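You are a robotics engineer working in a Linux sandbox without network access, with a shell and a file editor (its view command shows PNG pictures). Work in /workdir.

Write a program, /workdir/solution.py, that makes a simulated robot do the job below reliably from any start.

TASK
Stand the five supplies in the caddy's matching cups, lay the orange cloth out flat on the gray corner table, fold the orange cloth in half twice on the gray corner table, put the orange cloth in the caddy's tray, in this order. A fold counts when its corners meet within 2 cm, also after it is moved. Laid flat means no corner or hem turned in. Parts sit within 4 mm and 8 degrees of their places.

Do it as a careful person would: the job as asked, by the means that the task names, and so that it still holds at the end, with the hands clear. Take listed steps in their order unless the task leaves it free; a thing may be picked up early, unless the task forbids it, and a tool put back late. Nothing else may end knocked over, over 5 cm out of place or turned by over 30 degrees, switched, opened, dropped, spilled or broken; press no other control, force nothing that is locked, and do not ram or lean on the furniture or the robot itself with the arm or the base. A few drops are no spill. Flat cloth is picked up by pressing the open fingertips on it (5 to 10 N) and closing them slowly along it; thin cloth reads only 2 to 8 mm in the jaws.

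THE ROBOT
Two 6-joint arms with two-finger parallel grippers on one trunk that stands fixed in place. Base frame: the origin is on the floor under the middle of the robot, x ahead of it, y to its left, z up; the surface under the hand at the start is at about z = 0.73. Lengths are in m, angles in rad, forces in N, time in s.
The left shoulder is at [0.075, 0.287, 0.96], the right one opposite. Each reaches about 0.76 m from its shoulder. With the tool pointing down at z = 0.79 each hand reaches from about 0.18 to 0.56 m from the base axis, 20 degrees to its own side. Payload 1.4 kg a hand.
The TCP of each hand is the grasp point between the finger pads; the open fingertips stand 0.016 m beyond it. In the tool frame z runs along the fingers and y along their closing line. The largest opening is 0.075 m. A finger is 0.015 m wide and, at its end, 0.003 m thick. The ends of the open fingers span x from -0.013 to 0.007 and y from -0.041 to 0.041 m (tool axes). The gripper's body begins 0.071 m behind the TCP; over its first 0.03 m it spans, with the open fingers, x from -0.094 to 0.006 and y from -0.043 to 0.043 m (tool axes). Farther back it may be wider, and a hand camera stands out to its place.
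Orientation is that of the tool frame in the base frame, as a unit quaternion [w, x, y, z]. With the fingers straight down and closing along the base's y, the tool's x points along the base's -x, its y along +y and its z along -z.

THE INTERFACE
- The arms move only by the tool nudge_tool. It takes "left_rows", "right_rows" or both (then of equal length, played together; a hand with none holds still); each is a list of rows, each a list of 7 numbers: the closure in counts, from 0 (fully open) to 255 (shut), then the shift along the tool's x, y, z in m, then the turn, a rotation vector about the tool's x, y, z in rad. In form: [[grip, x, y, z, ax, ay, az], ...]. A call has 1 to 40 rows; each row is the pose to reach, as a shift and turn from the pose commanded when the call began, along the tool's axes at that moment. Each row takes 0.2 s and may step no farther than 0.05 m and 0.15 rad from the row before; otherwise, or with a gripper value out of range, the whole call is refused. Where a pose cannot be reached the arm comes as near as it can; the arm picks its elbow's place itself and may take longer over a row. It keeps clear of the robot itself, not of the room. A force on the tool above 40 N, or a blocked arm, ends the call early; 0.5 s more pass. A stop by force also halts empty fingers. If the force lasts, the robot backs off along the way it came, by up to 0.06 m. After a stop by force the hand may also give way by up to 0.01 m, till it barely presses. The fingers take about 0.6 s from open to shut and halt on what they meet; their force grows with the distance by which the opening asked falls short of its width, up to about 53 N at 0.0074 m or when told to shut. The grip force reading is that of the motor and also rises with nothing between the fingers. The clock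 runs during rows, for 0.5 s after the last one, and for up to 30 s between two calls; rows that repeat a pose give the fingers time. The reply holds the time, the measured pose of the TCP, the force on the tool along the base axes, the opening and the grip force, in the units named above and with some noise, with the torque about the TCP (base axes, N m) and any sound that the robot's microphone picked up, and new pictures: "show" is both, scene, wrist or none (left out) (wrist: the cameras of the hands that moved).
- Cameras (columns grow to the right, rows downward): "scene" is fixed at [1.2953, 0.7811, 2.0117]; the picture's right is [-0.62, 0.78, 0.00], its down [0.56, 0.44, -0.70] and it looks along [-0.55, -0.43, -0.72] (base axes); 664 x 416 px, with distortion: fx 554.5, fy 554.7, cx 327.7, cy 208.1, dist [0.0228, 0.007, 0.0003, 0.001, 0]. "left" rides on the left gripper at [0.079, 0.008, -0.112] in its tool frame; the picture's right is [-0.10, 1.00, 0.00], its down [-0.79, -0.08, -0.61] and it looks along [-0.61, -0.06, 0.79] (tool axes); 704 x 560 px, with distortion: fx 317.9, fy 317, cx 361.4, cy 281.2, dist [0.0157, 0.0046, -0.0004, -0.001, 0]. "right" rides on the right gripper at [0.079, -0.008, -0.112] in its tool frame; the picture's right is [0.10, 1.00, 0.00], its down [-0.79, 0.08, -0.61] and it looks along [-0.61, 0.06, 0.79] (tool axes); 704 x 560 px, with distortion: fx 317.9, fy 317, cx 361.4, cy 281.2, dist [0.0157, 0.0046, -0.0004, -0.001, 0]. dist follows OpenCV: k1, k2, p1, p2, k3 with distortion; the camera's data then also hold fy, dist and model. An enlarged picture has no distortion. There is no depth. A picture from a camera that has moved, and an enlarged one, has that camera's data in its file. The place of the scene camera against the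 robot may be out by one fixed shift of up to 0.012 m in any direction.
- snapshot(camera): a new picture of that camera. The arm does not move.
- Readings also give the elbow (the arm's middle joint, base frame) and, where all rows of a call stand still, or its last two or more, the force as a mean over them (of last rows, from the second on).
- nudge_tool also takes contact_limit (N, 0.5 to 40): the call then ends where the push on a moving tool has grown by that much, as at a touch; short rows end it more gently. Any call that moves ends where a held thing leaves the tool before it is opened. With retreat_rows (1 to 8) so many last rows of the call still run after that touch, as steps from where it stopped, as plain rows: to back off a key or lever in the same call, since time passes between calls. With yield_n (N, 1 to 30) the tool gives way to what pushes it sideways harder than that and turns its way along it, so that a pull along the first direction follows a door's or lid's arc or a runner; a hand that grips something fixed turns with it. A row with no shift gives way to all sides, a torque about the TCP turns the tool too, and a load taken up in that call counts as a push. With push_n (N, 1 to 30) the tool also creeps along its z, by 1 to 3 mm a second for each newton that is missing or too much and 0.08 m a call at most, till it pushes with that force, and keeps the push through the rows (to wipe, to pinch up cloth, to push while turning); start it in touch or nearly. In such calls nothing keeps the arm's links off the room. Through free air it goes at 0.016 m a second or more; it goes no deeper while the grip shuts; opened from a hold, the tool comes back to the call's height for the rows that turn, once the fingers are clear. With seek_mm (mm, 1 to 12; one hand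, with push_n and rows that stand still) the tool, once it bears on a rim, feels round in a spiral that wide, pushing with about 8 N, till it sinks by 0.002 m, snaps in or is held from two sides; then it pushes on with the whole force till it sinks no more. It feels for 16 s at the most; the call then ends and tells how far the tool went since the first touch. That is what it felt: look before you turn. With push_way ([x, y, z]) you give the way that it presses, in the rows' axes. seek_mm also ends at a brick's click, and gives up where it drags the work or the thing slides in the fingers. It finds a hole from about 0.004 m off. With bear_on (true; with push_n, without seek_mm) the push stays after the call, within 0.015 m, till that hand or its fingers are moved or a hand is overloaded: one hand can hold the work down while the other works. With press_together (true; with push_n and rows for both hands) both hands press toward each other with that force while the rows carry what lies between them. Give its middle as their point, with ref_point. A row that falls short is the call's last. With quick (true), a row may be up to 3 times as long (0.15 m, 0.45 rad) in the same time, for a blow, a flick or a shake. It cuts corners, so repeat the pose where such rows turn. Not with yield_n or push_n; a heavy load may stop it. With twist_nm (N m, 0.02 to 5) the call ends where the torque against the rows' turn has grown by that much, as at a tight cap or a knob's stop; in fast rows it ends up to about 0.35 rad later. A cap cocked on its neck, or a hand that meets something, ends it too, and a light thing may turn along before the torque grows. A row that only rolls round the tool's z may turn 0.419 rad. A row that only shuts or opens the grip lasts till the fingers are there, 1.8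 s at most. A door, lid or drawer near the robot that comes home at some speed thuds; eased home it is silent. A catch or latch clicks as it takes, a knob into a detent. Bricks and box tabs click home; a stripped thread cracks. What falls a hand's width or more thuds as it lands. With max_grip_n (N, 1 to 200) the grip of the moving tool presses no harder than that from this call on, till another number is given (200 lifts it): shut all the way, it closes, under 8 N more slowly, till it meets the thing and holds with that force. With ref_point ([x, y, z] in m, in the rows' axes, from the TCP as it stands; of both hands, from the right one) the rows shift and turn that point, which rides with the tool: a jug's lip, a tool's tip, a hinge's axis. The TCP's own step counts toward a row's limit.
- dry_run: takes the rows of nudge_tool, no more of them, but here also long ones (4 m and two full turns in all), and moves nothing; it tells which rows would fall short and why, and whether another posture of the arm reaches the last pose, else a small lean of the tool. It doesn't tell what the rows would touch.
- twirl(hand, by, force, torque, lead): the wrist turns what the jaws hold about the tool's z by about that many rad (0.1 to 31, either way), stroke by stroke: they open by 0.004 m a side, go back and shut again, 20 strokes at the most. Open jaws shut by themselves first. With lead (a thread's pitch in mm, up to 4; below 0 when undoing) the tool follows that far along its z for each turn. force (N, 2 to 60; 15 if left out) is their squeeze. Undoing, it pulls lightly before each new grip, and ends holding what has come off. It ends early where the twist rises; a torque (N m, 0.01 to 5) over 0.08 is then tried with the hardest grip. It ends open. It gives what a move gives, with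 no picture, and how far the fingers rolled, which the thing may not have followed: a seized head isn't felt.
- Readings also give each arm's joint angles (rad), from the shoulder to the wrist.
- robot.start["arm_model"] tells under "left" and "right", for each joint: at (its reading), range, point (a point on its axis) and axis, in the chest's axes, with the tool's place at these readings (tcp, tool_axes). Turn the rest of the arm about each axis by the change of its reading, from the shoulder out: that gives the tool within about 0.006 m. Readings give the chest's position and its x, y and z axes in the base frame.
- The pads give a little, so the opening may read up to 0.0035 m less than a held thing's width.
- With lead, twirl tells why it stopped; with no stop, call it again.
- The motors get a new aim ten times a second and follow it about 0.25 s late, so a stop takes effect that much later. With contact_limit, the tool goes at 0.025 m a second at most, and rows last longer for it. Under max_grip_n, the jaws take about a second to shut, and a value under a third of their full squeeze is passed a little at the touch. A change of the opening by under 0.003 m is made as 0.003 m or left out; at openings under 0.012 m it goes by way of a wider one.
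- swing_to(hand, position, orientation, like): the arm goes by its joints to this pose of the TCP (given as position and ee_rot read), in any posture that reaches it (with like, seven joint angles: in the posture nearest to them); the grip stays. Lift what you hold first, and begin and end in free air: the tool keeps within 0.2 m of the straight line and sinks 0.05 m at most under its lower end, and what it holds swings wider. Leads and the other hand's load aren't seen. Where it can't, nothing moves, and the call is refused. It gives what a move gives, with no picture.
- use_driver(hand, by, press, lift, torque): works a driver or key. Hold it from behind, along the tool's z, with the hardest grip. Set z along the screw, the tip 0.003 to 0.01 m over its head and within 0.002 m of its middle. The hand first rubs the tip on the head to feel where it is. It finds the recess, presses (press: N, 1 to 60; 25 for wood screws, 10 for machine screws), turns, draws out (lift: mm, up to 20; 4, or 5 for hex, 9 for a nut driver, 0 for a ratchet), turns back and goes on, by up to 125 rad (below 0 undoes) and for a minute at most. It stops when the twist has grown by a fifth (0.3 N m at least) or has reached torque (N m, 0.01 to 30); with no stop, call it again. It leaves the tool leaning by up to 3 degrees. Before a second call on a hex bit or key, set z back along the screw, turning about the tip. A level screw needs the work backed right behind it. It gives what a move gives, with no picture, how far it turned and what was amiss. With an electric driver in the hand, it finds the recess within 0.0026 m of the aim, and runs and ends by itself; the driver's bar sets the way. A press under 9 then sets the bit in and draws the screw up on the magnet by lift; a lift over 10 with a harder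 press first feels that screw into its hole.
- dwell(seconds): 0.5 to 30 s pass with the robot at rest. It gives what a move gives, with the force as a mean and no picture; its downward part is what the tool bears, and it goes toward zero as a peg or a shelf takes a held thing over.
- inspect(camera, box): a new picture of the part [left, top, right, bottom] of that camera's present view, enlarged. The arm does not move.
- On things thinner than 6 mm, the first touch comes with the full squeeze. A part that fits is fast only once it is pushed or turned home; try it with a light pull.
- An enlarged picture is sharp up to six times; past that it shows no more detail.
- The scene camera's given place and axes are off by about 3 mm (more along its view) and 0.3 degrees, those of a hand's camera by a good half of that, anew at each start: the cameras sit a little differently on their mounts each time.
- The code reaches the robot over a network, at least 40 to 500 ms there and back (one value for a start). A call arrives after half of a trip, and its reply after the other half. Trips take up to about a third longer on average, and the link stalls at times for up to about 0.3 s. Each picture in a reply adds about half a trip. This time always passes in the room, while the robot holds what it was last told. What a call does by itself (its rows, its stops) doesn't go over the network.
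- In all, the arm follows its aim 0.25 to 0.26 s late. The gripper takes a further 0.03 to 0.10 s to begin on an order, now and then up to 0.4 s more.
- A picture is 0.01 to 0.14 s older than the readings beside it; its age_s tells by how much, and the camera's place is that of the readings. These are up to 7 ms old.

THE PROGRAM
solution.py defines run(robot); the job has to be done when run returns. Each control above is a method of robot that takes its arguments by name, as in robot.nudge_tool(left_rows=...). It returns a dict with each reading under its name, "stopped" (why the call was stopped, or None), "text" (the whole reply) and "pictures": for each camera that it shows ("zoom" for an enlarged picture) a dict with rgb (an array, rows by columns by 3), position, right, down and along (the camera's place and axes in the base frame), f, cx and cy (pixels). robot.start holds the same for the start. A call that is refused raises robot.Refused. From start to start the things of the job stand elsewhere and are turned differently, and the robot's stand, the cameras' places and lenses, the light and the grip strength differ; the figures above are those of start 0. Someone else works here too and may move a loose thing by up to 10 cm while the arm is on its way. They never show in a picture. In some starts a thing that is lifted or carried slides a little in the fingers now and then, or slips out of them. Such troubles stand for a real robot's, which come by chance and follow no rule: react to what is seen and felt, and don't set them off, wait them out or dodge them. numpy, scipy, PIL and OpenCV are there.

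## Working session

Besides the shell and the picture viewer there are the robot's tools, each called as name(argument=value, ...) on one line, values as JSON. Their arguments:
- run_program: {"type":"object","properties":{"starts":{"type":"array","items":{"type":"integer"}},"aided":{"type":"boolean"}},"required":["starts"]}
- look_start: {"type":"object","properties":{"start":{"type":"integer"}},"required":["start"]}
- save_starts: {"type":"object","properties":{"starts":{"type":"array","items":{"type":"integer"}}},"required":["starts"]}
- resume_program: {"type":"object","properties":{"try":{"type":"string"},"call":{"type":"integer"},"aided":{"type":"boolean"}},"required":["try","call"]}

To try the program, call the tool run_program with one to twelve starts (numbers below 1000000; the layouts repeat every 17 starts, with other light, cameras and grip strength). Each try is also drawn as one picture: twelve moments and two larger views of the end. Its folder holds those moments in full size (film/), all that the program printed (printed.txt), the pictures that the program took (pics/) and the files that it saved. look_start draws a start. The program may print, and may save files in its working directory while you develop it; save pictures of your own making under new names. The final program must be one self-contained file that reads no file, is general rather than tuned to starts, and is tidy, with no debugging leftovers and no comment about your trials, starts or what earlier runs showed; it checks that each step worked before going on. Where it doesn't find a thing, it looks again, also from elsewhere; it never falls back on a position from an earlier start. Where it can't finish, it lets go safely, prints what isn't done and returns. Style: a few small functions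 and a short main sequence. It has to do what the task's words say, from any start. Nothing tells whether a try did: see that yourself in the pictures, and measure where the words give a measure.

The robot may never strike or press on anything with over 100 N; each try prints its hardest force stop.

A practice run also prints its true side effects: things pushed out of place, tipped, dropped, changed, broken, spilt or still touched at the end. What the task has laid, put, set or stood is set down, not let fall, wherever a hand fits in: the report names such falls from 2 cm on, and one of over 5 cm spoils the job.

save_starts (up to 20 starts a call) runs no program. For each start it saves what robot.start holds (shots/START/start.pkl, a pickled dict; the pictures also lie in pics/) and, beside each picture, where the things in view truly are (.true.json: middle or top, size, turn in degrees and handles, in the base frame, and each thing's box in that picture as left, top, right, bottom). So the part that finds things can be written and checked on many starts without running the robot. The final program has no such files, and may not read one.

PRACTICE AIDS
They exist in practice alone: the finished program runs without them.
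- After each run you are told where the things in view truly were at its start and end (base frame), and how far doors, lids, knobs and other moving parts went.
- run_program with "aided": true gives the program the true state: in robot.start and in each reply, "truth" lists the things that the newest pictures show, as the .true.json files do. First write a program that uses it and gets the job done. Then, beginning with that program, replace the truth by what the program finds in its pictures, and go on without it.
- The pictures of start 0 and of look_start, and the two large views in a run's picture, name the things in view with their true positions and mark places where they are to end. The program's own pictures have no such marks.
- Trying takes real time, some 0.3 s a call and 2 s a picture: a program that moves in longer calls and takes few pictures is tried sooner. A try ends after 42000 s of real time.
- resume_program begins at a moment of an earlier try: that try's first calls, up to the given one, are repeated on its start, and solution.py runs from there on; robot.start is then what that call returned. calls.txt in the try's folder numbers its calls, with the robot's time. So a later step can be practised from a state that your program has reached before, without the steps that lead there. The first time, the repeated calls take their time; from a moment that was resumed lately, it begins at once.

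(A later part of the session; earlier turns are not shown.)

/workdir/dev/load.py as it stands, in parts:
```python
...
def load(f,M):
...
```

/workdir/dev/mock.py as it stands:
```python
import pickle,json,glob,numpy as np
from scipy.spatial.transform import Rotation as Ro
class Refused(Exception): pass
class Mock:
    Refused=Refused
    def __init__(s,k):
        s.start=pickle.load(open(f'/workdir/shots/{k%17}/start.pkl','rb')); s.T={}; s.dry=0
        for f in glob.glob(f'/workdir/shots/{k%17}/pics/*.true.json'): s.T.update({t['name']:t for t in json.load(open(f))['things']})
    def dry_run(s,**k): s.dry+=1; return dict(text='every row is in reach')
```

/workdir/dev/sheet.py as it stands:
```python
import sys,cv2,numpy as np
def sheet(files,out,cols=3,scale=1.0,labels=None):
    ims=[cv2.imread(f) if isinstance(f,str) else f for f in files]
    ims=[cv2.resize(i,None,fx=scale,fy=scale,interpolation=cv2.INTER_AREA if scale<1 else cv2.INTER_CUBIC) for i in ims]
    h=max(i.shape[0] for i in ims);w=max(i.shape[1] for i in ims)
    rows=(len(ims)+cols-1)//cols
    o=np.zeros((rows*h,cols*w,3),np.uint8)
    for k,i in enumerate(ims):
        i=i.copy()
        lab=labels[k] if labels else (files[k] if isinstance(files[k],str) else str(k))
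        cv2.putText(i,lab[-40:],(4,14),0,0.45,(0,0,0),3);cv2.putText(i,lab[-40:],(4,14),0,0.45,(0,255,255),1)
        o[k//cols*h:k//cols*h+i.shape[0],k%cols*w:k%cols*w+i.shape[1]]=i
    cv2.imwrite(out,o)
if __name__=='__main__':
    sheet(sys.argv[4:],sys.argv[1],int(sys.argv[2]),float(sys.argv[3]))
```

```bash
cd /workdir; cat dev/x13.py; cat dev/sim.py | head -120
```

```text
import sys; sys.path.insert(0,'/workdir/dev')
from sim import *
from scipy.optimize import linprog
from scipy.spatial import ConvexHull
def depth(A,B):
    E=np.r_[ConvexHull(A).equations,ConvexHull(B).equations]; r=linprog([0,0,0,1],A_ub=np.c_[E[:,:3],-np.ones(len(E))],b_ub=-E[:,3],bounds=[(None,None)]*4); return 2*r.x[3]
for k in map(int,sys.argv[1:]):
    M,S=setup(k); G=[]; Z=.732; mv=M.mv
    def m(rig,paths,**kw):
        for i in range(len(list(paths.values())[0])):
            mv(rig,{a:[p[i]] for a,p in paths.items()},**kw); a,b=[x.shapes() for x in rig.arms]
            if M.norm(rig.left.pose[0]-rig.right.pose[0])<.25: G.append((*min((round(1e3*depth(p,q)),i,j) for i,p in enumerate(a) for j,q in enumerate(b) if min(i,j)>1),round(S.r["t"])))
    M.mv=m
    def c(rig,name,c,rad=0):
        M.DBG['top']=0; return np.array([[.45,S.poly[:,1].max(),Z]]*4)
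    M.corners=c; M.truth_now=lambda:S.poly*1; M.Fold.good=lambda s:True; M.run(S); L=open('log.txt').read().split('\n'); print(k%17,round(S.r['t']),L[-2].split()[1],S.short[:2],[g for g in G if g[0]<8],*[' '.join(l.split()[1:5]) for l in L if any(w in l for w in('spot','scoop',' hang ',' laid ',' low','tilts'))],[l for l in L if 'no ' in l or 'MOVE' in l],flush=True)
"""Kinematic stand-in for the robot: ideal moves, flat drawing of the cloth."""
import sys,os,pickle,numpy as np,cv2; sys.path.insert(0,'/workdir/dev')
from mock import Mock
from scipy.spatial.transform import Rotation as Ro
class Sim(Mock):
    def __init__(s,k,M):
        super().__init__(k); s.M=M; s.r={a:b for a,b in s.start.items() if a!='pictures'}; s.arms={d:M.Arm(d,s.start,np.zeros(12)) for d in('left','right')}
        s.mount={d:(s.start['pictures'][d],a.reading) for d,a in s.arms.items()}; s.poly=np.array(s.T['orange cloth']['own_corners']); s.poly[:,2]=.732; s.short=[]
    def nudge_tool(s,show=None,**k):
        M=s.M; pics={}
        for d,a in s.arms.items():
            if d+'_rows' not in k: continue
            p,R=a.reading; rows=np.array(k[d+'_rows']); st=np.diff(np.r_[np.zeros((1,6)),rows[:,1:]],axis=0); assert len(rows)<=40 and M.norm(st[:,:3]).max()<.0501
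            for row in rows:
                pose=p+R@row[1:4],R@M.turn(row[4:]); q=a.solve(pose,a.q,0)
                if q is None: s.short.append((d,pose[0].round(3).tolist(),round(s.r['t']))); q=a.solve(pose,None,0)
                if q is not None: a.q=q
            a.reading=pose; x,y,z,w=Ro.from_matrix(pose[1]).as_quat(); J=np.zeros(7); J[a.JOINTS]=a.q
            s.r.update({d+'_position':pose[0],d+'_ee_rot':[w,x,y,z],d+'_joint angles':J,d+'_width':max(.002,.075*(1-row[0]/255))}); a.read(s.r)
            if show:
                c,(p0,R0)=s.mount[d]; W=lambda pose:pose[1]@R0.T; pic=dict(c,position=pose[0]+W(pose)@(c['position']-p0),**{n:W(pose)@c[n] for n in('right','down','along')}); pic.pop('dist',0)
                t=a.pose; H,Wd=c['rgb'].shape[:2]; u,v=np.meshgrid(np.arange(Wd),np.arange(H)); ray=(pic['along']+((u-c['cx'])/c['f'])[...,None]*pic['right']+((v-c['cy'])/c['f'])[...,None]*pic['down'])@(W(t)@W(pose).T).T
                e=t[0]+W(t)@(c['position']-p0); G=e+ray*((.732-e[2])/np.minimum(ray[...,2:],-.01)); sg=np.array([np.cross(b-a_,G-a_)[...,2] for a_,b in zip(s.poly,np.roll(s.poly,-1,0))])
                im=np.full((H,Wd,3),150,np.uint8); im[(sg>0).all(0)|(sg<0).all(0)]=(240,130,30); pic['rgb']=im; pics[d]=pic
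        s.r['t']+=.5+.2*len(rows); return dict(s.r,stopped=None,text='',pictures=pics,truth=[])
    def snapshot(s,camera): return dict(truth=[dict(name='orange cloth',own_corners=s.poly,lies_open=1,top_z=.73)],pictures=s.start['pictures'])
    def inspect(s,**k): return dict(truth=s.snapshot(0)['truth'],pictures=dict(zoom=dict(rgb=np.zeros((4,4,3),np.uint8))))
def setup(k):
    os.makedirs(f'/tmp/sim_start{k}',exist_ok=True); os.chdir(f'/tmp/sim_start{k}'); os.system('rm -f *'); import importlib.util as I
    sp=I.spec_from_file_location('sol','/workdir/solution.py'); M=I.module_from_spec(sp); sp.loader.exec_module(M); S=Sim(k,M); M.dump=lambda *a,**k:0
    def begin(robot):
        rig=M.Rig(robot); g=S.T['green caddy']; rig.state[:3]=*g['centre'][:2],np.radians(g['yaw']); rig.set_fingers(rig.arms,0); M.park(rig,*rig.arms); return rig
    M.begin=begin; slide=M.slide; drape=M.drape
    def t(rig,cloth,goal,yaw): slide(rig,cloth,goal,yaw); S.poly=M.level(goal,.732)+(S.poly-S.poly.mean(0))@M.turn((yaw-cloth.yaw)*M.UP).T
    def rect(r,l,v): S.poly=np.array([r,l,l+v,r+v]); S.poly[:,2]=.732
    def d(rig,cloth,*a):
        h=drape(rig,cloth,*a); mid=np.mean(h.ends,0); w=cloth.sides[1]/2; rect(mid+[-.14,-w,0],mid+[-.14,w,0],np.array([.145,0,0])); return h
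    def fan(rig,name,c):
        M.log(name); o,a=rig.caddy
        return (o+a@[.065,-.095,0],M.unit(a@[1,-1,0])) if name in('tray','last') else (S.poly[0]*1,M.unit(np.array([-1.,-1,0])))
    M.fan=fan; M.slide=t; M.drape=d; M.Rig.press=lambda *a:None
    return M,S
if __name__=='__main__':
    for k in map(int,sys.argv[1:]):
        M,S=setup(k); M.run(S); L=open('log.txt').read().split('\n')[:-1]; print(k,k%17,L[-1].split()[1],'t',round(S.r['t']),'short',S.short[:1],len(S.short),[l[4:] for l in L if 'None' in l or 'no tray' in l],flush=True)
```

```bash
cd /workdir; ls runs | grep 032; ls runs/032_start144; cat runs/032_start144/log.txt; grep -n "" runs/032_start144/calls.txt | sed -n 85,125p | cut -c1-160; cat src/c_plan.py | sed -n 1,50p; sed -n 70,90p dev/base20.py
```

```text
032_start0
032_start108
032_start126
032_start144
032_start162
032_start18
032_start180
032_start198
032_start36
032_start54
032_start72
032_start90
calls.txt
dry.txt
film
film.png
log.txt
pics
printed.txt
solution.py
trace.txt
views.pkl
z01_hang1.jpg
z02_fold1.jpg
z03_strip.jpg
z04_hang2.jpg
z05_held2.jpg
z06_fold2.jpg
z07_a0.jpg
z08_ain.jpg
z09_ashut.jpg
z10_ain.jpg
z11_ashut.jpg
z12_ahang.jpg
z13_aheld.jpg
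z14_tray.jpg
46 one A two C release 24 depth 30
80  tilts [17,17] twist [0,0] yaw -8 [395,89]
94  nip R 40 (305,6) [11] [[1,5,5]] [2.3] drawn [24,-18,-2,0] [-10,-9,-10,-8]
108  nip L 46 (306,2) [11] [[0,1,3]] [2.3] drawn [20,-16,21,-20] [0,0,1,0]
112  hang (51,17) (55,17) span 257 [1.9,2.3]
112 hang1 [[-1,4,-8],[-16,6,-11]] top 176
128 fold1 [[1,4,-1],[4,5,-4]] top 16
137 one sides [148,304,148,294] mid [457,223] yaw -1
162 turned sides [294,147,304,148] mid [380,136] yaw -5
164 strip [[-3,1],[-4,8]] top 16
169  tilts [34,34] twist [0,0] yaw -6 [378,79]
184  nip L 44 (307,6) [10] [[2,0,4]] [3.4] drawn [20,-20,21,-19] [18,17,18,18]
197  nip R 46 (301,2) [9] [[2,4,6]] [11.0] drawn [16,-19,19,-19] [0,10,1,11]
201  hang (51,34) (55,34) span 82 [8.4,3.0]
201 hang2 =49/49 [[-22,0,46],[-21,8,39],[17,-8,40],[27,-1,46]] top 186
208  low (41,34) (41,34)
208 held2 =48/48 [[-27,5,1],[-8,14,1],[18,-13,1],[18,-6,1]] top 31
219 fold2 =49/49 [[-28,5,1],[-9,14,1],[18,-13,1],[18,-5,1]] top 30
227 packet sides [145,164,128,157] mid [493,125] yaw -5
227 spot [530,125] 0
227  nose [410,54] [429,217] len 155
259  scoop r 37 h 4 tip [29,2,5] 3 moved [0,1] w 3.4 [41,-6,17] 
271 MOVE stopped in row 7 (left hand): the force on the tool passed its limit at 40 N (the readings
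276  scoop l 37 h 3 tip [-5,-2,4] -1 moved [-4,4] w 2.3 [5,0,21] 
284  hang 55 55 [3.4,2.3] [[10,10,-138],[-5,1,-128],[26,-23,-139],[49,-12,-129]]
291 aheld =35/28 [[-7,8,5],[3,13,27],[-3,-15,26],[7,-7,34]] top 42
291  laid 80 52
294 MOVE fell short
300 tray =32/27 [[-6,9,5],[6,12,27],[-4,-14,26],[4,-5,33]] top 35
85:85 132.3 s nudge_tool
86:86 132.6 s dry_run
87:87 135.8 s nudge_tool
88:88 136.6 s nudge_tool
89:89 139.8 s nudge_tool
90:90 140.9 s nudge_tool
91:91 141.8 s nudge_tool
92:92 143.2 s nudge_tool
93:93 149.0 s nudge_tool
94:94 149.7 s nudge_tool
95:95 151.5 s nudge_tool
96:96 151.6 s dry_run
97:97 156.8 s nudge_tool
98:98 157.5 s nudge_tool
99:99 157.8 s dry_run
100:100 160.8 s nudge_tool
101:101 161.5 s nudge_tool
102:102 163.7 s nudge_tool
103:103 163.8 s inspect
104:104 168.2 s nudge_tool
105:105 169.0 s nudge_tool
106:106 169.8 s nudge_tool
107:107 171.5 s nudge_tool
108:108 172.3 s nudge_tool
109:109 173.0 s nudge_tool
110:110 174.0 s nudge_tool
111:111 175.4 s nudge_tool
112:112 176.8 s nudge_tool
113:113 180.3 s nudge_tool
114:114 181.6 s nudge_tool
115:115 182.6 s nudge_tool
116:116 183.4 s nudge_tool
117:117 184.2 s nudge_tool
118:118 185.0 s nudge_tool
119:119 186.8 s nudge_tool
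120:120 187.6 s nudge_tool
121:121 189.0 s nudge_tool
122:122 190.4 s nudge_tool
123:123 193.2 s nudge_tool
124:124 194.6 s nudge_tool
125:125 195.6 s nudge_tool


# ---------------------------------------------------------------- planning the grips

def in_hand(pose, place):
    return np.r_[(place[:3] - pose[0]) @ pose[1], place[3:] @ pose[1]]


def in_room(pose, held):
    return np.r_[pose[0] + pose[1] @ held[:3], pose[1] @ held[3:]]


def holding(place, held, spin):
    """The hand's pose when a supply that sits at `held` in the tool frame is at `place`, spun so far about its axis."""
    axes = body_axes(place) @ turn(spin * UP) @ frame_of(held[3:], [0, 1, 0]).T
    return place[:3] - axes @ held[:3], axes


def holdings(place, held):
    """The ways to hold it there: all round if it stands, else from above."""
    if place[5] > .9:
        return [holding(place, held, spin) for spin in np.arange(24) * np.pi / 12]
    return [min((holding(place, held, spin) for spin in (0, np.pi)), key=lambda pose: pose[1][2, 2])]


class Room:
    """What stands on the table, for a hand with the given opening to keep clear of."""

    def __init__(self, rig, opening, besides=None):
        (origin, axes), (x, y) = rig.caddy, PLATE
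        corners = np.array([(-x, -y), (x, -y), (x, TRAY_END), (-x, TRAY_END), (-x, -y), (-x, CUP_ROW), (x, CUP_ROW)])
        walls = np.concatenate([np.linspace(corners[k], corners[k + 1], 30) for k in (0, 1, 2, 3, 5)])
        self.supplies = [s.surface(s.in_cup(rig.caddy) if s.done else s.place) for s in rig.supplies
                         if s is not besides and (s.done or s.place is not None)]
        self.points = np.concatenate([rig.soft, origin + np.c_[walls, np.full(len(walls), RIM - .004)] @ axes.T, *self.supplies])
        self.give = .02 * (np.arange(len(self.points)) < len(rig.soft))
        parts = hand_parts(opening)
        self.faces = [np.unique(ConvexHull(part).equations.round(5), axis=0) for part in parts]
        self.corners = np.concatenate(parts[2:])

    def gap(self, pose):
        """The least gap between the hand and the table or anything on it."""
        p, axes = pose
        near = norm(self.points - p) < .25
        local = np.c_[(self.points[near] - p) @ axes, np.ones(near.sum())].T
        gaps = [((faces @ local).max(0) + self.give[near]).min(initial=1) for faces in self.faces]
        return min(*gaps, p[2] + (self.corners @ axes[2]).min() - TABLE - .008)


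class Planner:
        rig=s.rig; R=rig.right; back=way(yaw); hang=length+.03+8*floor; start=end+(length+run_up)*back
        at=lambda p,z,y,t:s.both(p,z,y,65+15*t,-88+75*t,35*t)
        mv(rig,[at(s.r,hang/2,s.H,.5),at(s.r,hang,s.H,1)]+[at(s.r+t*(start-s.r),hang,s.H+t*(yaw-s.H),1) for t in(.25,.5,.75,1,1)],step=.025); C=corners(rig,'hang',start+.08*UP,.16); log(' hang',[mm(c-nip(R.pose)) for c in C[[0,3,1,2]]])
        mv(rig,[at(end+t*length*back,floor+.012+t*(length-.024),yaw,r) for t,r in((1,1),(.57,.7),(.14,.2),(0,0))],step=.015); rig.settle(dict(zip((R,rig.left),at(end,floor+.005,yaw,0))),.004,1); log(' laid',DBG['got'])
        show(rig,name+'held',end+turn(yaw*UP)@[.06,.06,0])
    def let_go(s): s.left_out(0); s.draw_out(-way(heading_of(s.rig.right.pose[1][:,2])),.012); park(s.rig,*s.rig.arms)
def strip_right(rig,x=.495):
    y0=np.clip(caddy_left(rig)+.085,.09,.155); cloth=see_cloth(rig,[.35,y0+.135]); goal=np.array([x,y0+.107,TABLE]); cloth=turned(rig,cloth,goal,np.pi/2)
    if cloth.sides[0]<.2: raise Failed('not turned')
    cloth=place_cloth(rig,cloth,goal,0,.025,'slid'); park(rig,rig.left); show_cloth(rig,cloth,'strip'); return cloth
def resumed(robot):
    import base64
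    d=pickle.loads(base64.b64decode(STATE)); r=robot.start; DBG['r']=r; robot.start=dict(r,arm_model=d['arm_model']); robot.start.pop('pictures',None)
    rig=Rig(robot); rig.state[:]=d['state']; rig.cov=d['cov']
    for s in rig.supplies: s.done=True
    for a in rig.arms: a.opening=a.width
    return rig
```

```bash
cd /workdir; for d in runs/032_*; do echo $d $(grep -E "strip|turned" $d/log.txt | tr '\n' ' '); done; cat dev/base22.py | sed -n 1,94p
```

```text
runs/032_start0 162 turned sides [285,143,303,148] mid [374,149] yaw -5 164 strip [[-2,-1],[-4,5]] top 16
runs/032_start108 166 turned sides [290,145,307,148] mid [387,180] yaw -13 168 strip [[-6,0],[-6,4]] top 16
runs/032_start126 186 turned sides [292,141,304,146] mid [376,143] yaw -6 189 strip [[-3,-1],[-2,9]] top 16
runs/032_start144 162 turned sides [294,147,304,148] mid [380,136] yaw -5 164 strip [[-3,1],[-4,8]] top 16
runs/032_start162 183 turned sides [292,142,303,146] mid [376,150] yaw -2 185 strip [[-3,-1],[-4,8]] top 16
runs/032_start18 177 turned sides [292,146,306,146] mid [370,148] yaw 0 179 strip [[-4,-2],[-5,2]] top 15
runs/032_start180 178 turned sides [288,142,300,152] mid [381,154] yaw -1 180 strip [[-2,-1],[-3,7]] top 16
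runs/032_start198 154 turned sides [293,145,305,146] mid [383,132] yaw -7 156 strip [[-3,-1],[-4,6]] top 15
runs/032_start36 161 turned sides [298,154,306,150] mid [379,131] yaw -2 163 strip [[-4,-2],[-5,4]] top 15
runs/032_start54 154 turned sides [289,146,306,150] mid [380,140] yaw -9 156 strip [[-6,0],[-7,3]] top 16
runs/032_start72 197 turned sides [294,146,310,150] mid [380,179] yaw -1 199 strip [[-5,-1],[-7,3]] top 16
runs/032_start90 168 turned sides [299,152,300,148] mid [369,152] yaw -2 170 strip [[-1,-3],[-4,10]] top 16
def flat_axes(yaw,slope,swing,s): return turn(yaw*UP)@turn([0,slope,0])@turn(s*swing*UP)@np.array([[0,0,1],[-s,0,0],[0,-s,0]])
def flat_tip(s,opening): return np.array([.005,s*(opening/2+.003),FINGERTIP])
def flat_at(room,arm,point,height,yaw,slope,swing,opening=.002):
    for ds,more in sorted(itertools.product((0,.1,-.1,.2,-.2,.3),np.arange(-.91,.92,.07)),key=lambda o:3*abs(o[0])+abs(o[1])):
        if not .5<slope+more<1.65: continue
        axes=flat_axes(yaw,slope+more,swing+ds,1); pose=level(point,TABLE+height)-axes@flat_tip(1,opening),axes; x,_,z=(pose[0]+np.array([CAMERA,[0,0,-.15]])@axes.T).T
        if ((x>.205)|(z>.9)).all() and room.gap(raised(pose,.003))>0 and arm.reaches(pose,.05): DBG['g'+arm.side[0]]=round(np.degrees(slope+more)),round(np.degrees(swing+ds)); return pose
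    log('no flat pose',arm.side,mm(point[:2]),mm(height)); raise Failed('flat')
def drape(rig,cloth,inset,end,slope,release):
    C=cloth.corners; ahead=unit(C[1]-C[0]+C[2]-C[3]); v=np.cross(UP,ahead); a=(C[0]+C[1])/2; b=(C[2]+C[3])/2
    h=Grip(rig,(rig.right,rig.left),[a+.012*v,b-inset*v],heading_of(v)); h.stretch=-.0005; h.approach()
    for i,arm in enumerate(h.arms):
        view=rig.look(arm); pair,out=((C[3],C[2]),v) if i else((C[0],C[1]),-v); e=[corner_in(view,c,unit(out+k*ahead)) for c,k in zip(pair,(-1,1))]
        if e[0] is not None and e[1] is not None: h.spots[i]=(e[0]+e[1])/2-(.012,inset)[i]*out
        h.spots[i]=h.spots[i]-.001*ahead
    h.pinch((.04,.04),8); [rig.look(a) for a in h.arms]
    mid=np.mean(h.spots,0); yaw=heading_of(h.spots[1]-h.spots[0])-np.pi/2; X=way(0); length=.143; hang=.178; start=end+(length+.035)*X
    swings=[np.arcsin(ax[:,2]@way(yaw+np.pi/2)) for ax in h.axes]
    at=lambda m,z,w,sl:[flat_at(h.room,a,m+k*(h.span/2-.0005)*way(w+np.pi/2),z,w,sl,sw) for a,k,sw in zip(h.arms,(-1,1),swings)]
    h.move([at(mid,.09,yaw,D(85)),at(mid,hang,yaw,D(75))]+[at(mid+t*(start-mid),hang,(1-t)*yaw,D(75-20*t)) for t in(.33,.67,1,1)],step=.025)
    T=corners(rig,'hang',level(start,TABLE+.08),.2); log(' hang',DBG['gr'],DBG['gl'],[mm(T[i]-T[j]) for i,j in((1,2),(0,3))])
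    h.move([at(end+t*length*X,.01+t*(length-.024),0,slope+t*(D(55)-slope)) for t in(1,.57,.14,0)],step=.015); rig.settle(dict(zip(h.arms,at(end,.004,0,slope))),.004,1)
    T=corners(rig,'held',end+.07*X,.2); log(' held',DBG['gr'],DBG['gl'],[mm((T[i]-T[j])[:2]) for i,j in((1,2),(0,3))]); h.ends=[fingertip(a.pose)+.145*X for a in h.arms]
    w,back,rise=release; now=[(a.pose[0]+a.pose[1]@flat_tip(1,a.width),a.pose[1]) for a in h.arms]; out=lambda d,w:[(p+d*(rise*UP-X)-ax@flat_tip(1,w),ax) for p,ax in now]
    rig.play({a:a.readings_for([out(0,w*k/3)[i] for k in(1,2,3)]) for i,a in enumerate(h.arms)},w); h.move([[a.leaned(p) for a,p in zip(h.arms,out(back,w))]],step=.005)
    h.move([[a.leaned((a.pose[0]+up*UP,turn(t*YY)@a.pose[1])) for a in h.arms] for up,t in((.02,0),(.11,.3))],step=.03); park(rig,*h.arms); pairs(rig,'fold1',end+.07*X); return h
def to_strip(rig,x,slope,release):
    for s in rig.supplies: s.done=True
    cloth=see_cloth(rig,[.5,.33]); y0=np.clip(caddy_left(rig)+.085,.09,.155)
    cloth=place_cloth(rig,cloth,np.array([.41,y0+.14,TABLE]),0,.035,'slid'); park(rig,rig.left)
    drape(rig,cloth,.021,np.array([.375,y0+.14,TABLE]),slope,release)
    cloth=see_cloth(rig,[.44,y0+.14]); show_cloth(rig,cloth,'one'); goal=np.array([x,y0+.077,TABLE])
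    for _ in range(3):
        lengthwise=cloth.sides[0]>cloth.sides[1]
        if lengthwise and norm((cloth.middle-goal)[:2])<.025 and abs(cloth.yaw)<.12: break
        cloth=turned(rig,cloth,goal,0 if lengthwise else np.pi/2); show_cloth(rig,cloth,'turned')
    if cloth.sides[0]<.2: raise Failed('not turned')
    park(rig,rig.left); return cloth,y0
def extreme(view,near,direction,reach=.12):
    grid=level(near,0)+plane(TABLE+.003,.0015,(-reach,-reach),(reach,reach)); points=grid[cv2.morphologyEx(np.uint8(orange_at(view,grid)),cv2.MORPH_OPEN,np.ones((3,3)))>0]
    return points[np.argsort(points@direction)[-3:]].mean(0)
def lying(rig,h,near,tag):
    views=[rig.look(a) for a in h.arms]; F,B=[extreme(v,near,way(k*.8)) for v,k in zip(views,(-1,1))]; yaw=heading_of(B-F)-np.pi/2
    f,b=[extreme(v,near,way(yaw+k*2.2)) for v,k in zip(views,(-1,1))]; T=corners(rig,tag,near,.15)
    log(' '+tag,'loop',mm(norm(F-f)),'hem',mm(norm(B-b)),'end',mm(norm(B-F)),'yaw %.0f %.0f'%(np.degrees(yaw),np.degrees(heading_of(B+F-b-f))),'B',mm(B[:2]),[mm((T[i]-B)[:2]) for i in np.argsort(T[:,2])[:2]],'hands',[mm(fingertip(a.pose)-level(p,TABLE)) for a,p in zip(h.arms,(f,b))])
    return F,B
def flip(rig,h,heights,lag,short,release):
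    mid=np.mean(h.spots,0); half=h.span/2+h.stretch
    def at(x,z,t,y=mid[1],yaw=0,lag=0):
        out=[]
        for i,k in enumerate((-1,1)):
            dz=abs(z[1]-z[0])/2; p=np.array([x,y,TABLE])+k*np.sqrt(half**2-dz**2)*way(yaw+np.pi/2-lag/(2*half)); arm=h.arms[i]; base=turn(yaw*UP)@turn(t*D((60,65)[i])*YY)
            for less in np.arange(1,-.01,-.05):
                pose=tip_at(p,arm.leaned(tip_at(p,turn(less*yaw*UP)@turn(less*t*D((60,65)[i])*YY)@h.axes[i],z[i]))[1],z[i]); cx,_,cz=pose[0]+pose[1]@CAMERA
                if arm.reaches(pose,.08) and h.room.gap(pose)>.004 and (cx>.2 or cz>.885): break
            else: log('no pose',arm.side,mm(p),mm(z[i])); raise Failed('pitched')
            out.append(pose); DBG['g'+arm.side[0]]=round(np.degrees(turn_of(pose[1]@h.axes[i].T)[1]))
        return out
    H=np.array(heights[0]); h.move([at(mid[0],(.07,.07),.2),at(.29,H-.012,.35,lag=lag/2),at(.255,H,.5,lag=lag),at(.255,H,.5,lag=lag),at(.305,H,.65)],step=.02)
    near=np.array([.37,mid[1],TABLE]); F,B=lying(rig,h,near,'apex')
    for H in heights[1:]: h.move([at(.31,H,.65)],step=.01); F,B=lying(rig,h,near,'apex')
    yaw=heading_of(B-F)-np.pi/2; ex=way(yaw); end=level(B,TABLE)-(h.depth+short)*ex-(h.depth+half)*np.cross(UP,ex); h.onward=ex
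    to=lambda d,z,t:at((end-d*ex)[0],(z,z),t,(end-d*ex)[1],yaw)
    h.move([to(.08,.1,.85),to(.04,.065,1),to(.012,.028,1)],step=.015); rig.settle(dict(zip(h.arms,to(0,.016,1))),.003,3); h.move([to(0,.012,1)],step=.005)
    [rig.look(a) for a in h.arms]; C=corners(rig,'down',B,.1); log('down',DBG['gr'],DBG['gl'],[mm((C[i]-level(B,TABLE))@turn(yaw*UP)) for i in ORDER])
    h.let_go(*release); return end-.05*ex
ORDER=(1,2,0,3)
def show(rig,name,c,R=np.eye(3)):
    C=corners(rig,name,c,.125); m=C.mean(0); m[2]=TABLE; log(name,'=%d/%d'%tuple(1e3*max(norm((a-b)[:n]) for a in C for b in C) for n in(3,2)),[mm((C[i]-m)@R) for i in ORDER],'top',DBG['top']); return C
class Clamp(Clamp):
    def __init__(s,rig,cloth,slope,teeth,pinned,tag):
        s.rig,s.slope,s.teeth,s.tag,s.depth=rig,slope,teeth,tag,.024; R,L=s.arms=rig.right,rig.left; r,l=near_edge(cloth); aside=unit(l-r); s.yaw=heading_of(aside)-np.pi/2; s.ahead=way(s.yaw); s.room=Room(rig,s.OPEN); inset=.022
        s.C0=corners(rig,tag+'0',cloth.middle,.12)
        if pinned:
            pin=stance(s.room,L,l-.04*aside+.085*s.ahead,s.yaw-np.pi/2,.6,.006); L.opening=.03
            mv(rig,{L:L.route(raised(pin,.03),TABLE+.14)},step=.045); rig.settle({L:raised(pin,.008)},.004,2); mv(rig,{L:[pin]},step=.004); rig.press([L],3)
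            s.scoop({R:r+inset*aside},True); rig.press([L],-3); mv(rig,{L:[raised(L.pose,.025),raised(L.pose,.06)]},step=.02); s.scoop({L:l-inset*aside},False)
        else: s.scoop({R:r+inset*aside,L:l-inset*aside},True)
        s.room=Room(rig,.02); tips=[tip_of(a) for a in s.arms]; s.mid=np.mean(tips,0); s.span=norm((tips[1]-tips[0])[:2]); s.yaw=heading_of(tips[1]-tips[0])-np.pi/2; s.twist=heading_of(s.ahead)-s.yaw
    def scoop(s,noses,first):
        rig=s.rig; arms=list(noses); at=lambda a,d,h,w=s.OPEN:jaw_at(s.room,a,noses[a]+d*s.ahead,h,s.yaw,s.slope,w); go=lambda f,**k:mv(rig,{a:f(a) for a in arms},**k)
        rel=lambda a:(tip_of(a)-level(noses[a],TABLE))@turn(s.yaw*UP); note=[]; mark=lambda:note.append([mm(rel(a)[[0,2]]) for a in arms])
        for a in arms:
            a.opening=s.OPEN; mv(rig,{a:a.route(at(a,-.03,.04),TABLE+.16) if first else [at(a,-.03,.06),at(a,-.03,.04)]},step=.04)
        rig.settle({a:at(a,-.02,.007) for a in arms},.003,3); [rig.look(a) for a in arms]; go(lambda a:[at(a,-.016,0)],step=.004); h={}; bite,*lifts=s.teeth
        for a in arms:
            opts=dict(push_n=2,push_way=(-UP@a.pose[1]).tolist()); rig.play({a:[a.reading]*3},**opts); h[a]=rel(a)[2]; mv(rig,{a:[at(a,bite,h[a])]},step=.005,**opts)
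        mark(); [rig.look(a) for a in arms]; d=bite
        for lift in lifts:
            go(lambda a:[at(a,d,h[a]+lift)],step=.005); rig.settle({a:at(a,d,h[a]+lift) for a in arms},.003,1); mark(); [rig.look(a) for a in arms]
            d+=(lift-.002)/np.tan(s.slope); go(lambda a:[at(a,d,h[a]+.002)],step=.007); mark()
        [rig.look(a) for a in arms]; C=corners(rig,s.tag+'in',np.mean(list(noses.values()),0)+.03*s.ahead,.1)
        rig.play({a:a.readings_for([at(a,d,h[a]+.002+.004*k,w) for k,w in enumerate((.05,.045,.037,.028,.018),1)]) for a in arms},.018); r=rig.set_fingers(arms,0,1,max_grip_n=25); rig.set_fingers(arms,0,2,max_grip_n=200)
        mark(); [rig.look(a) for a in arms]; log(' scoop',[a.side[0] for a in arms],[DBG['g'+a.side[0]] for a in arms],*note,'moved',mm((C-s.C0).mean(0)[:2]),'w',m1([a.width for a in arms]),r['stopped'] and 'STOP' or '')
```

```bash
cd /workdir; python dev/sheet.py dev/s1.png 2 1 runs/032_start144/z02_fold1.jpg runs/032_start144/z03_strip.jpg runs/032_start144/z08_ain.jpg runs/032_start144/z14_tray.jpg; cat runs/032_start144/printed.txt | head; python - <<'E'
import pickle
s=pickle.load(open('shots/8/start.pkl','rb'))
import json,glob
for f in glob.glob('shots/8/pics/*scene*.true.json'):
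    for t in json.load(open(f)) if isinstance(json.load(open(f)),list) else json.load(open(f)).get('things',[]):
        print(t)
E
```

```text
{'name': 'green caddy', 'centre': [0.349, -0.195, 0.742], 'size': [0.214, 0.27, 0.024], 'yaw': -96.0, 'tilt': 0, 'foot_top_z': [0.73, 0.754], 'box': [227, 173, 326, 258]}
{'name': 'alcohol bottle', 'centre': [0.386, -0.565, 0.783], 'size': [0.036, 0.036, 0.095], 'yaw': 32.0, 'tilt': 0, 'foot_top_z': [0.736, 0.831], 'box': [160, 170, 176, 196]}
{'name': 'glue stick', 'centre': [0.22, -0.447, 0.778], 'size': [0.025, 0.025, 0.085], 'yaw': -90.0, 'tilt': 0, 'foot_top_z': [0.736, 0.821], 'box': [218, 147, 229, 169]}
{'name': 'grease jar', 'centre': [0.182, -0.56, 0.758], 'size': [0.042, 0.042, 0.045], 'yaw': 28.0, 'tilt': 0, 'foot_top_z': [0.736, 0.781], 'box': [193, 139, 207, 156]}
{'name': 'needle tube', 'centre': [0.295, -0.487, 0.773], 'size': [0.016, 0.016, 0.075], 'yaw': -90.0, 'tilt': 0, 'foot_top_z': [0.736, 0.811], 'box': [198, 163, 207, 181]}
{'name': 'oil bottle', 'centre': [0.295, -0.611, 0.74], 'size': [0.021, 0.021, 0.07], 'yaw': 4.0, 'tilt': 90, 'foot_top_z': [0.726, 0.755], 'box': [162, 166, 183, 175]}
{'name': 'orange cloth', 'centre': [0.526, 0.305, 0.73], 'corners': [[0.354, 0.179, 0.731], [0.655, 0.138, 0.731], [0.662, 0.41, 0.674], [0.389, 0.48, 0.731]], 'top_z': 0.733, 'own_corners': [[0.389, 0.48, 0.731], [0.354, 0.179, 0.731], [0.655, 0.138, 0.731], [0.662, 0.41, 0.674]], 'lies_open': 1.0, 'box': [345, 248, 488, 358]}
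{'name': 'gray corner table', 'top': [0.42, -0.191, 0.73], 'size': [1.0, 0.58], 'yaw': -90.0}
{'name': "caddy's tray", 'top': [0.315, -0.191, 0.734], 'size': [0.206, 0.192], 'yaw': -96.0}
{'name': 'supplies board', 'centre': [0.295, -0.487, 0.736], 'size': [0.16, 0.23, 0.012], 'yaw': -90.0, 'tilt': 0, 'foot_top_z': [0.73, 0.742], 'box': [167, 154, 241, 211]}
{'name': 'teal t-shirt', 'centre': [0.493, -0.696, 0.772], 'corners': [[0.408, -0.798, 0.777], [0.578, -0.799, 0.732], [0.574, -0.617, 0.768], [0.389, -0.629, 0.743]], 'top_z': 0.855, 'own_corners': [[0.398, -0.706, 0.732], [0.515, -0.683, 0.731], [0.399, -0.77, 0.74], [0.417, -0.633, 0.733]], 'lies_open': 0.11, 'neck': [0.577, -0.749, 0.74], 'box': [78, 170, 153, 228]}
```

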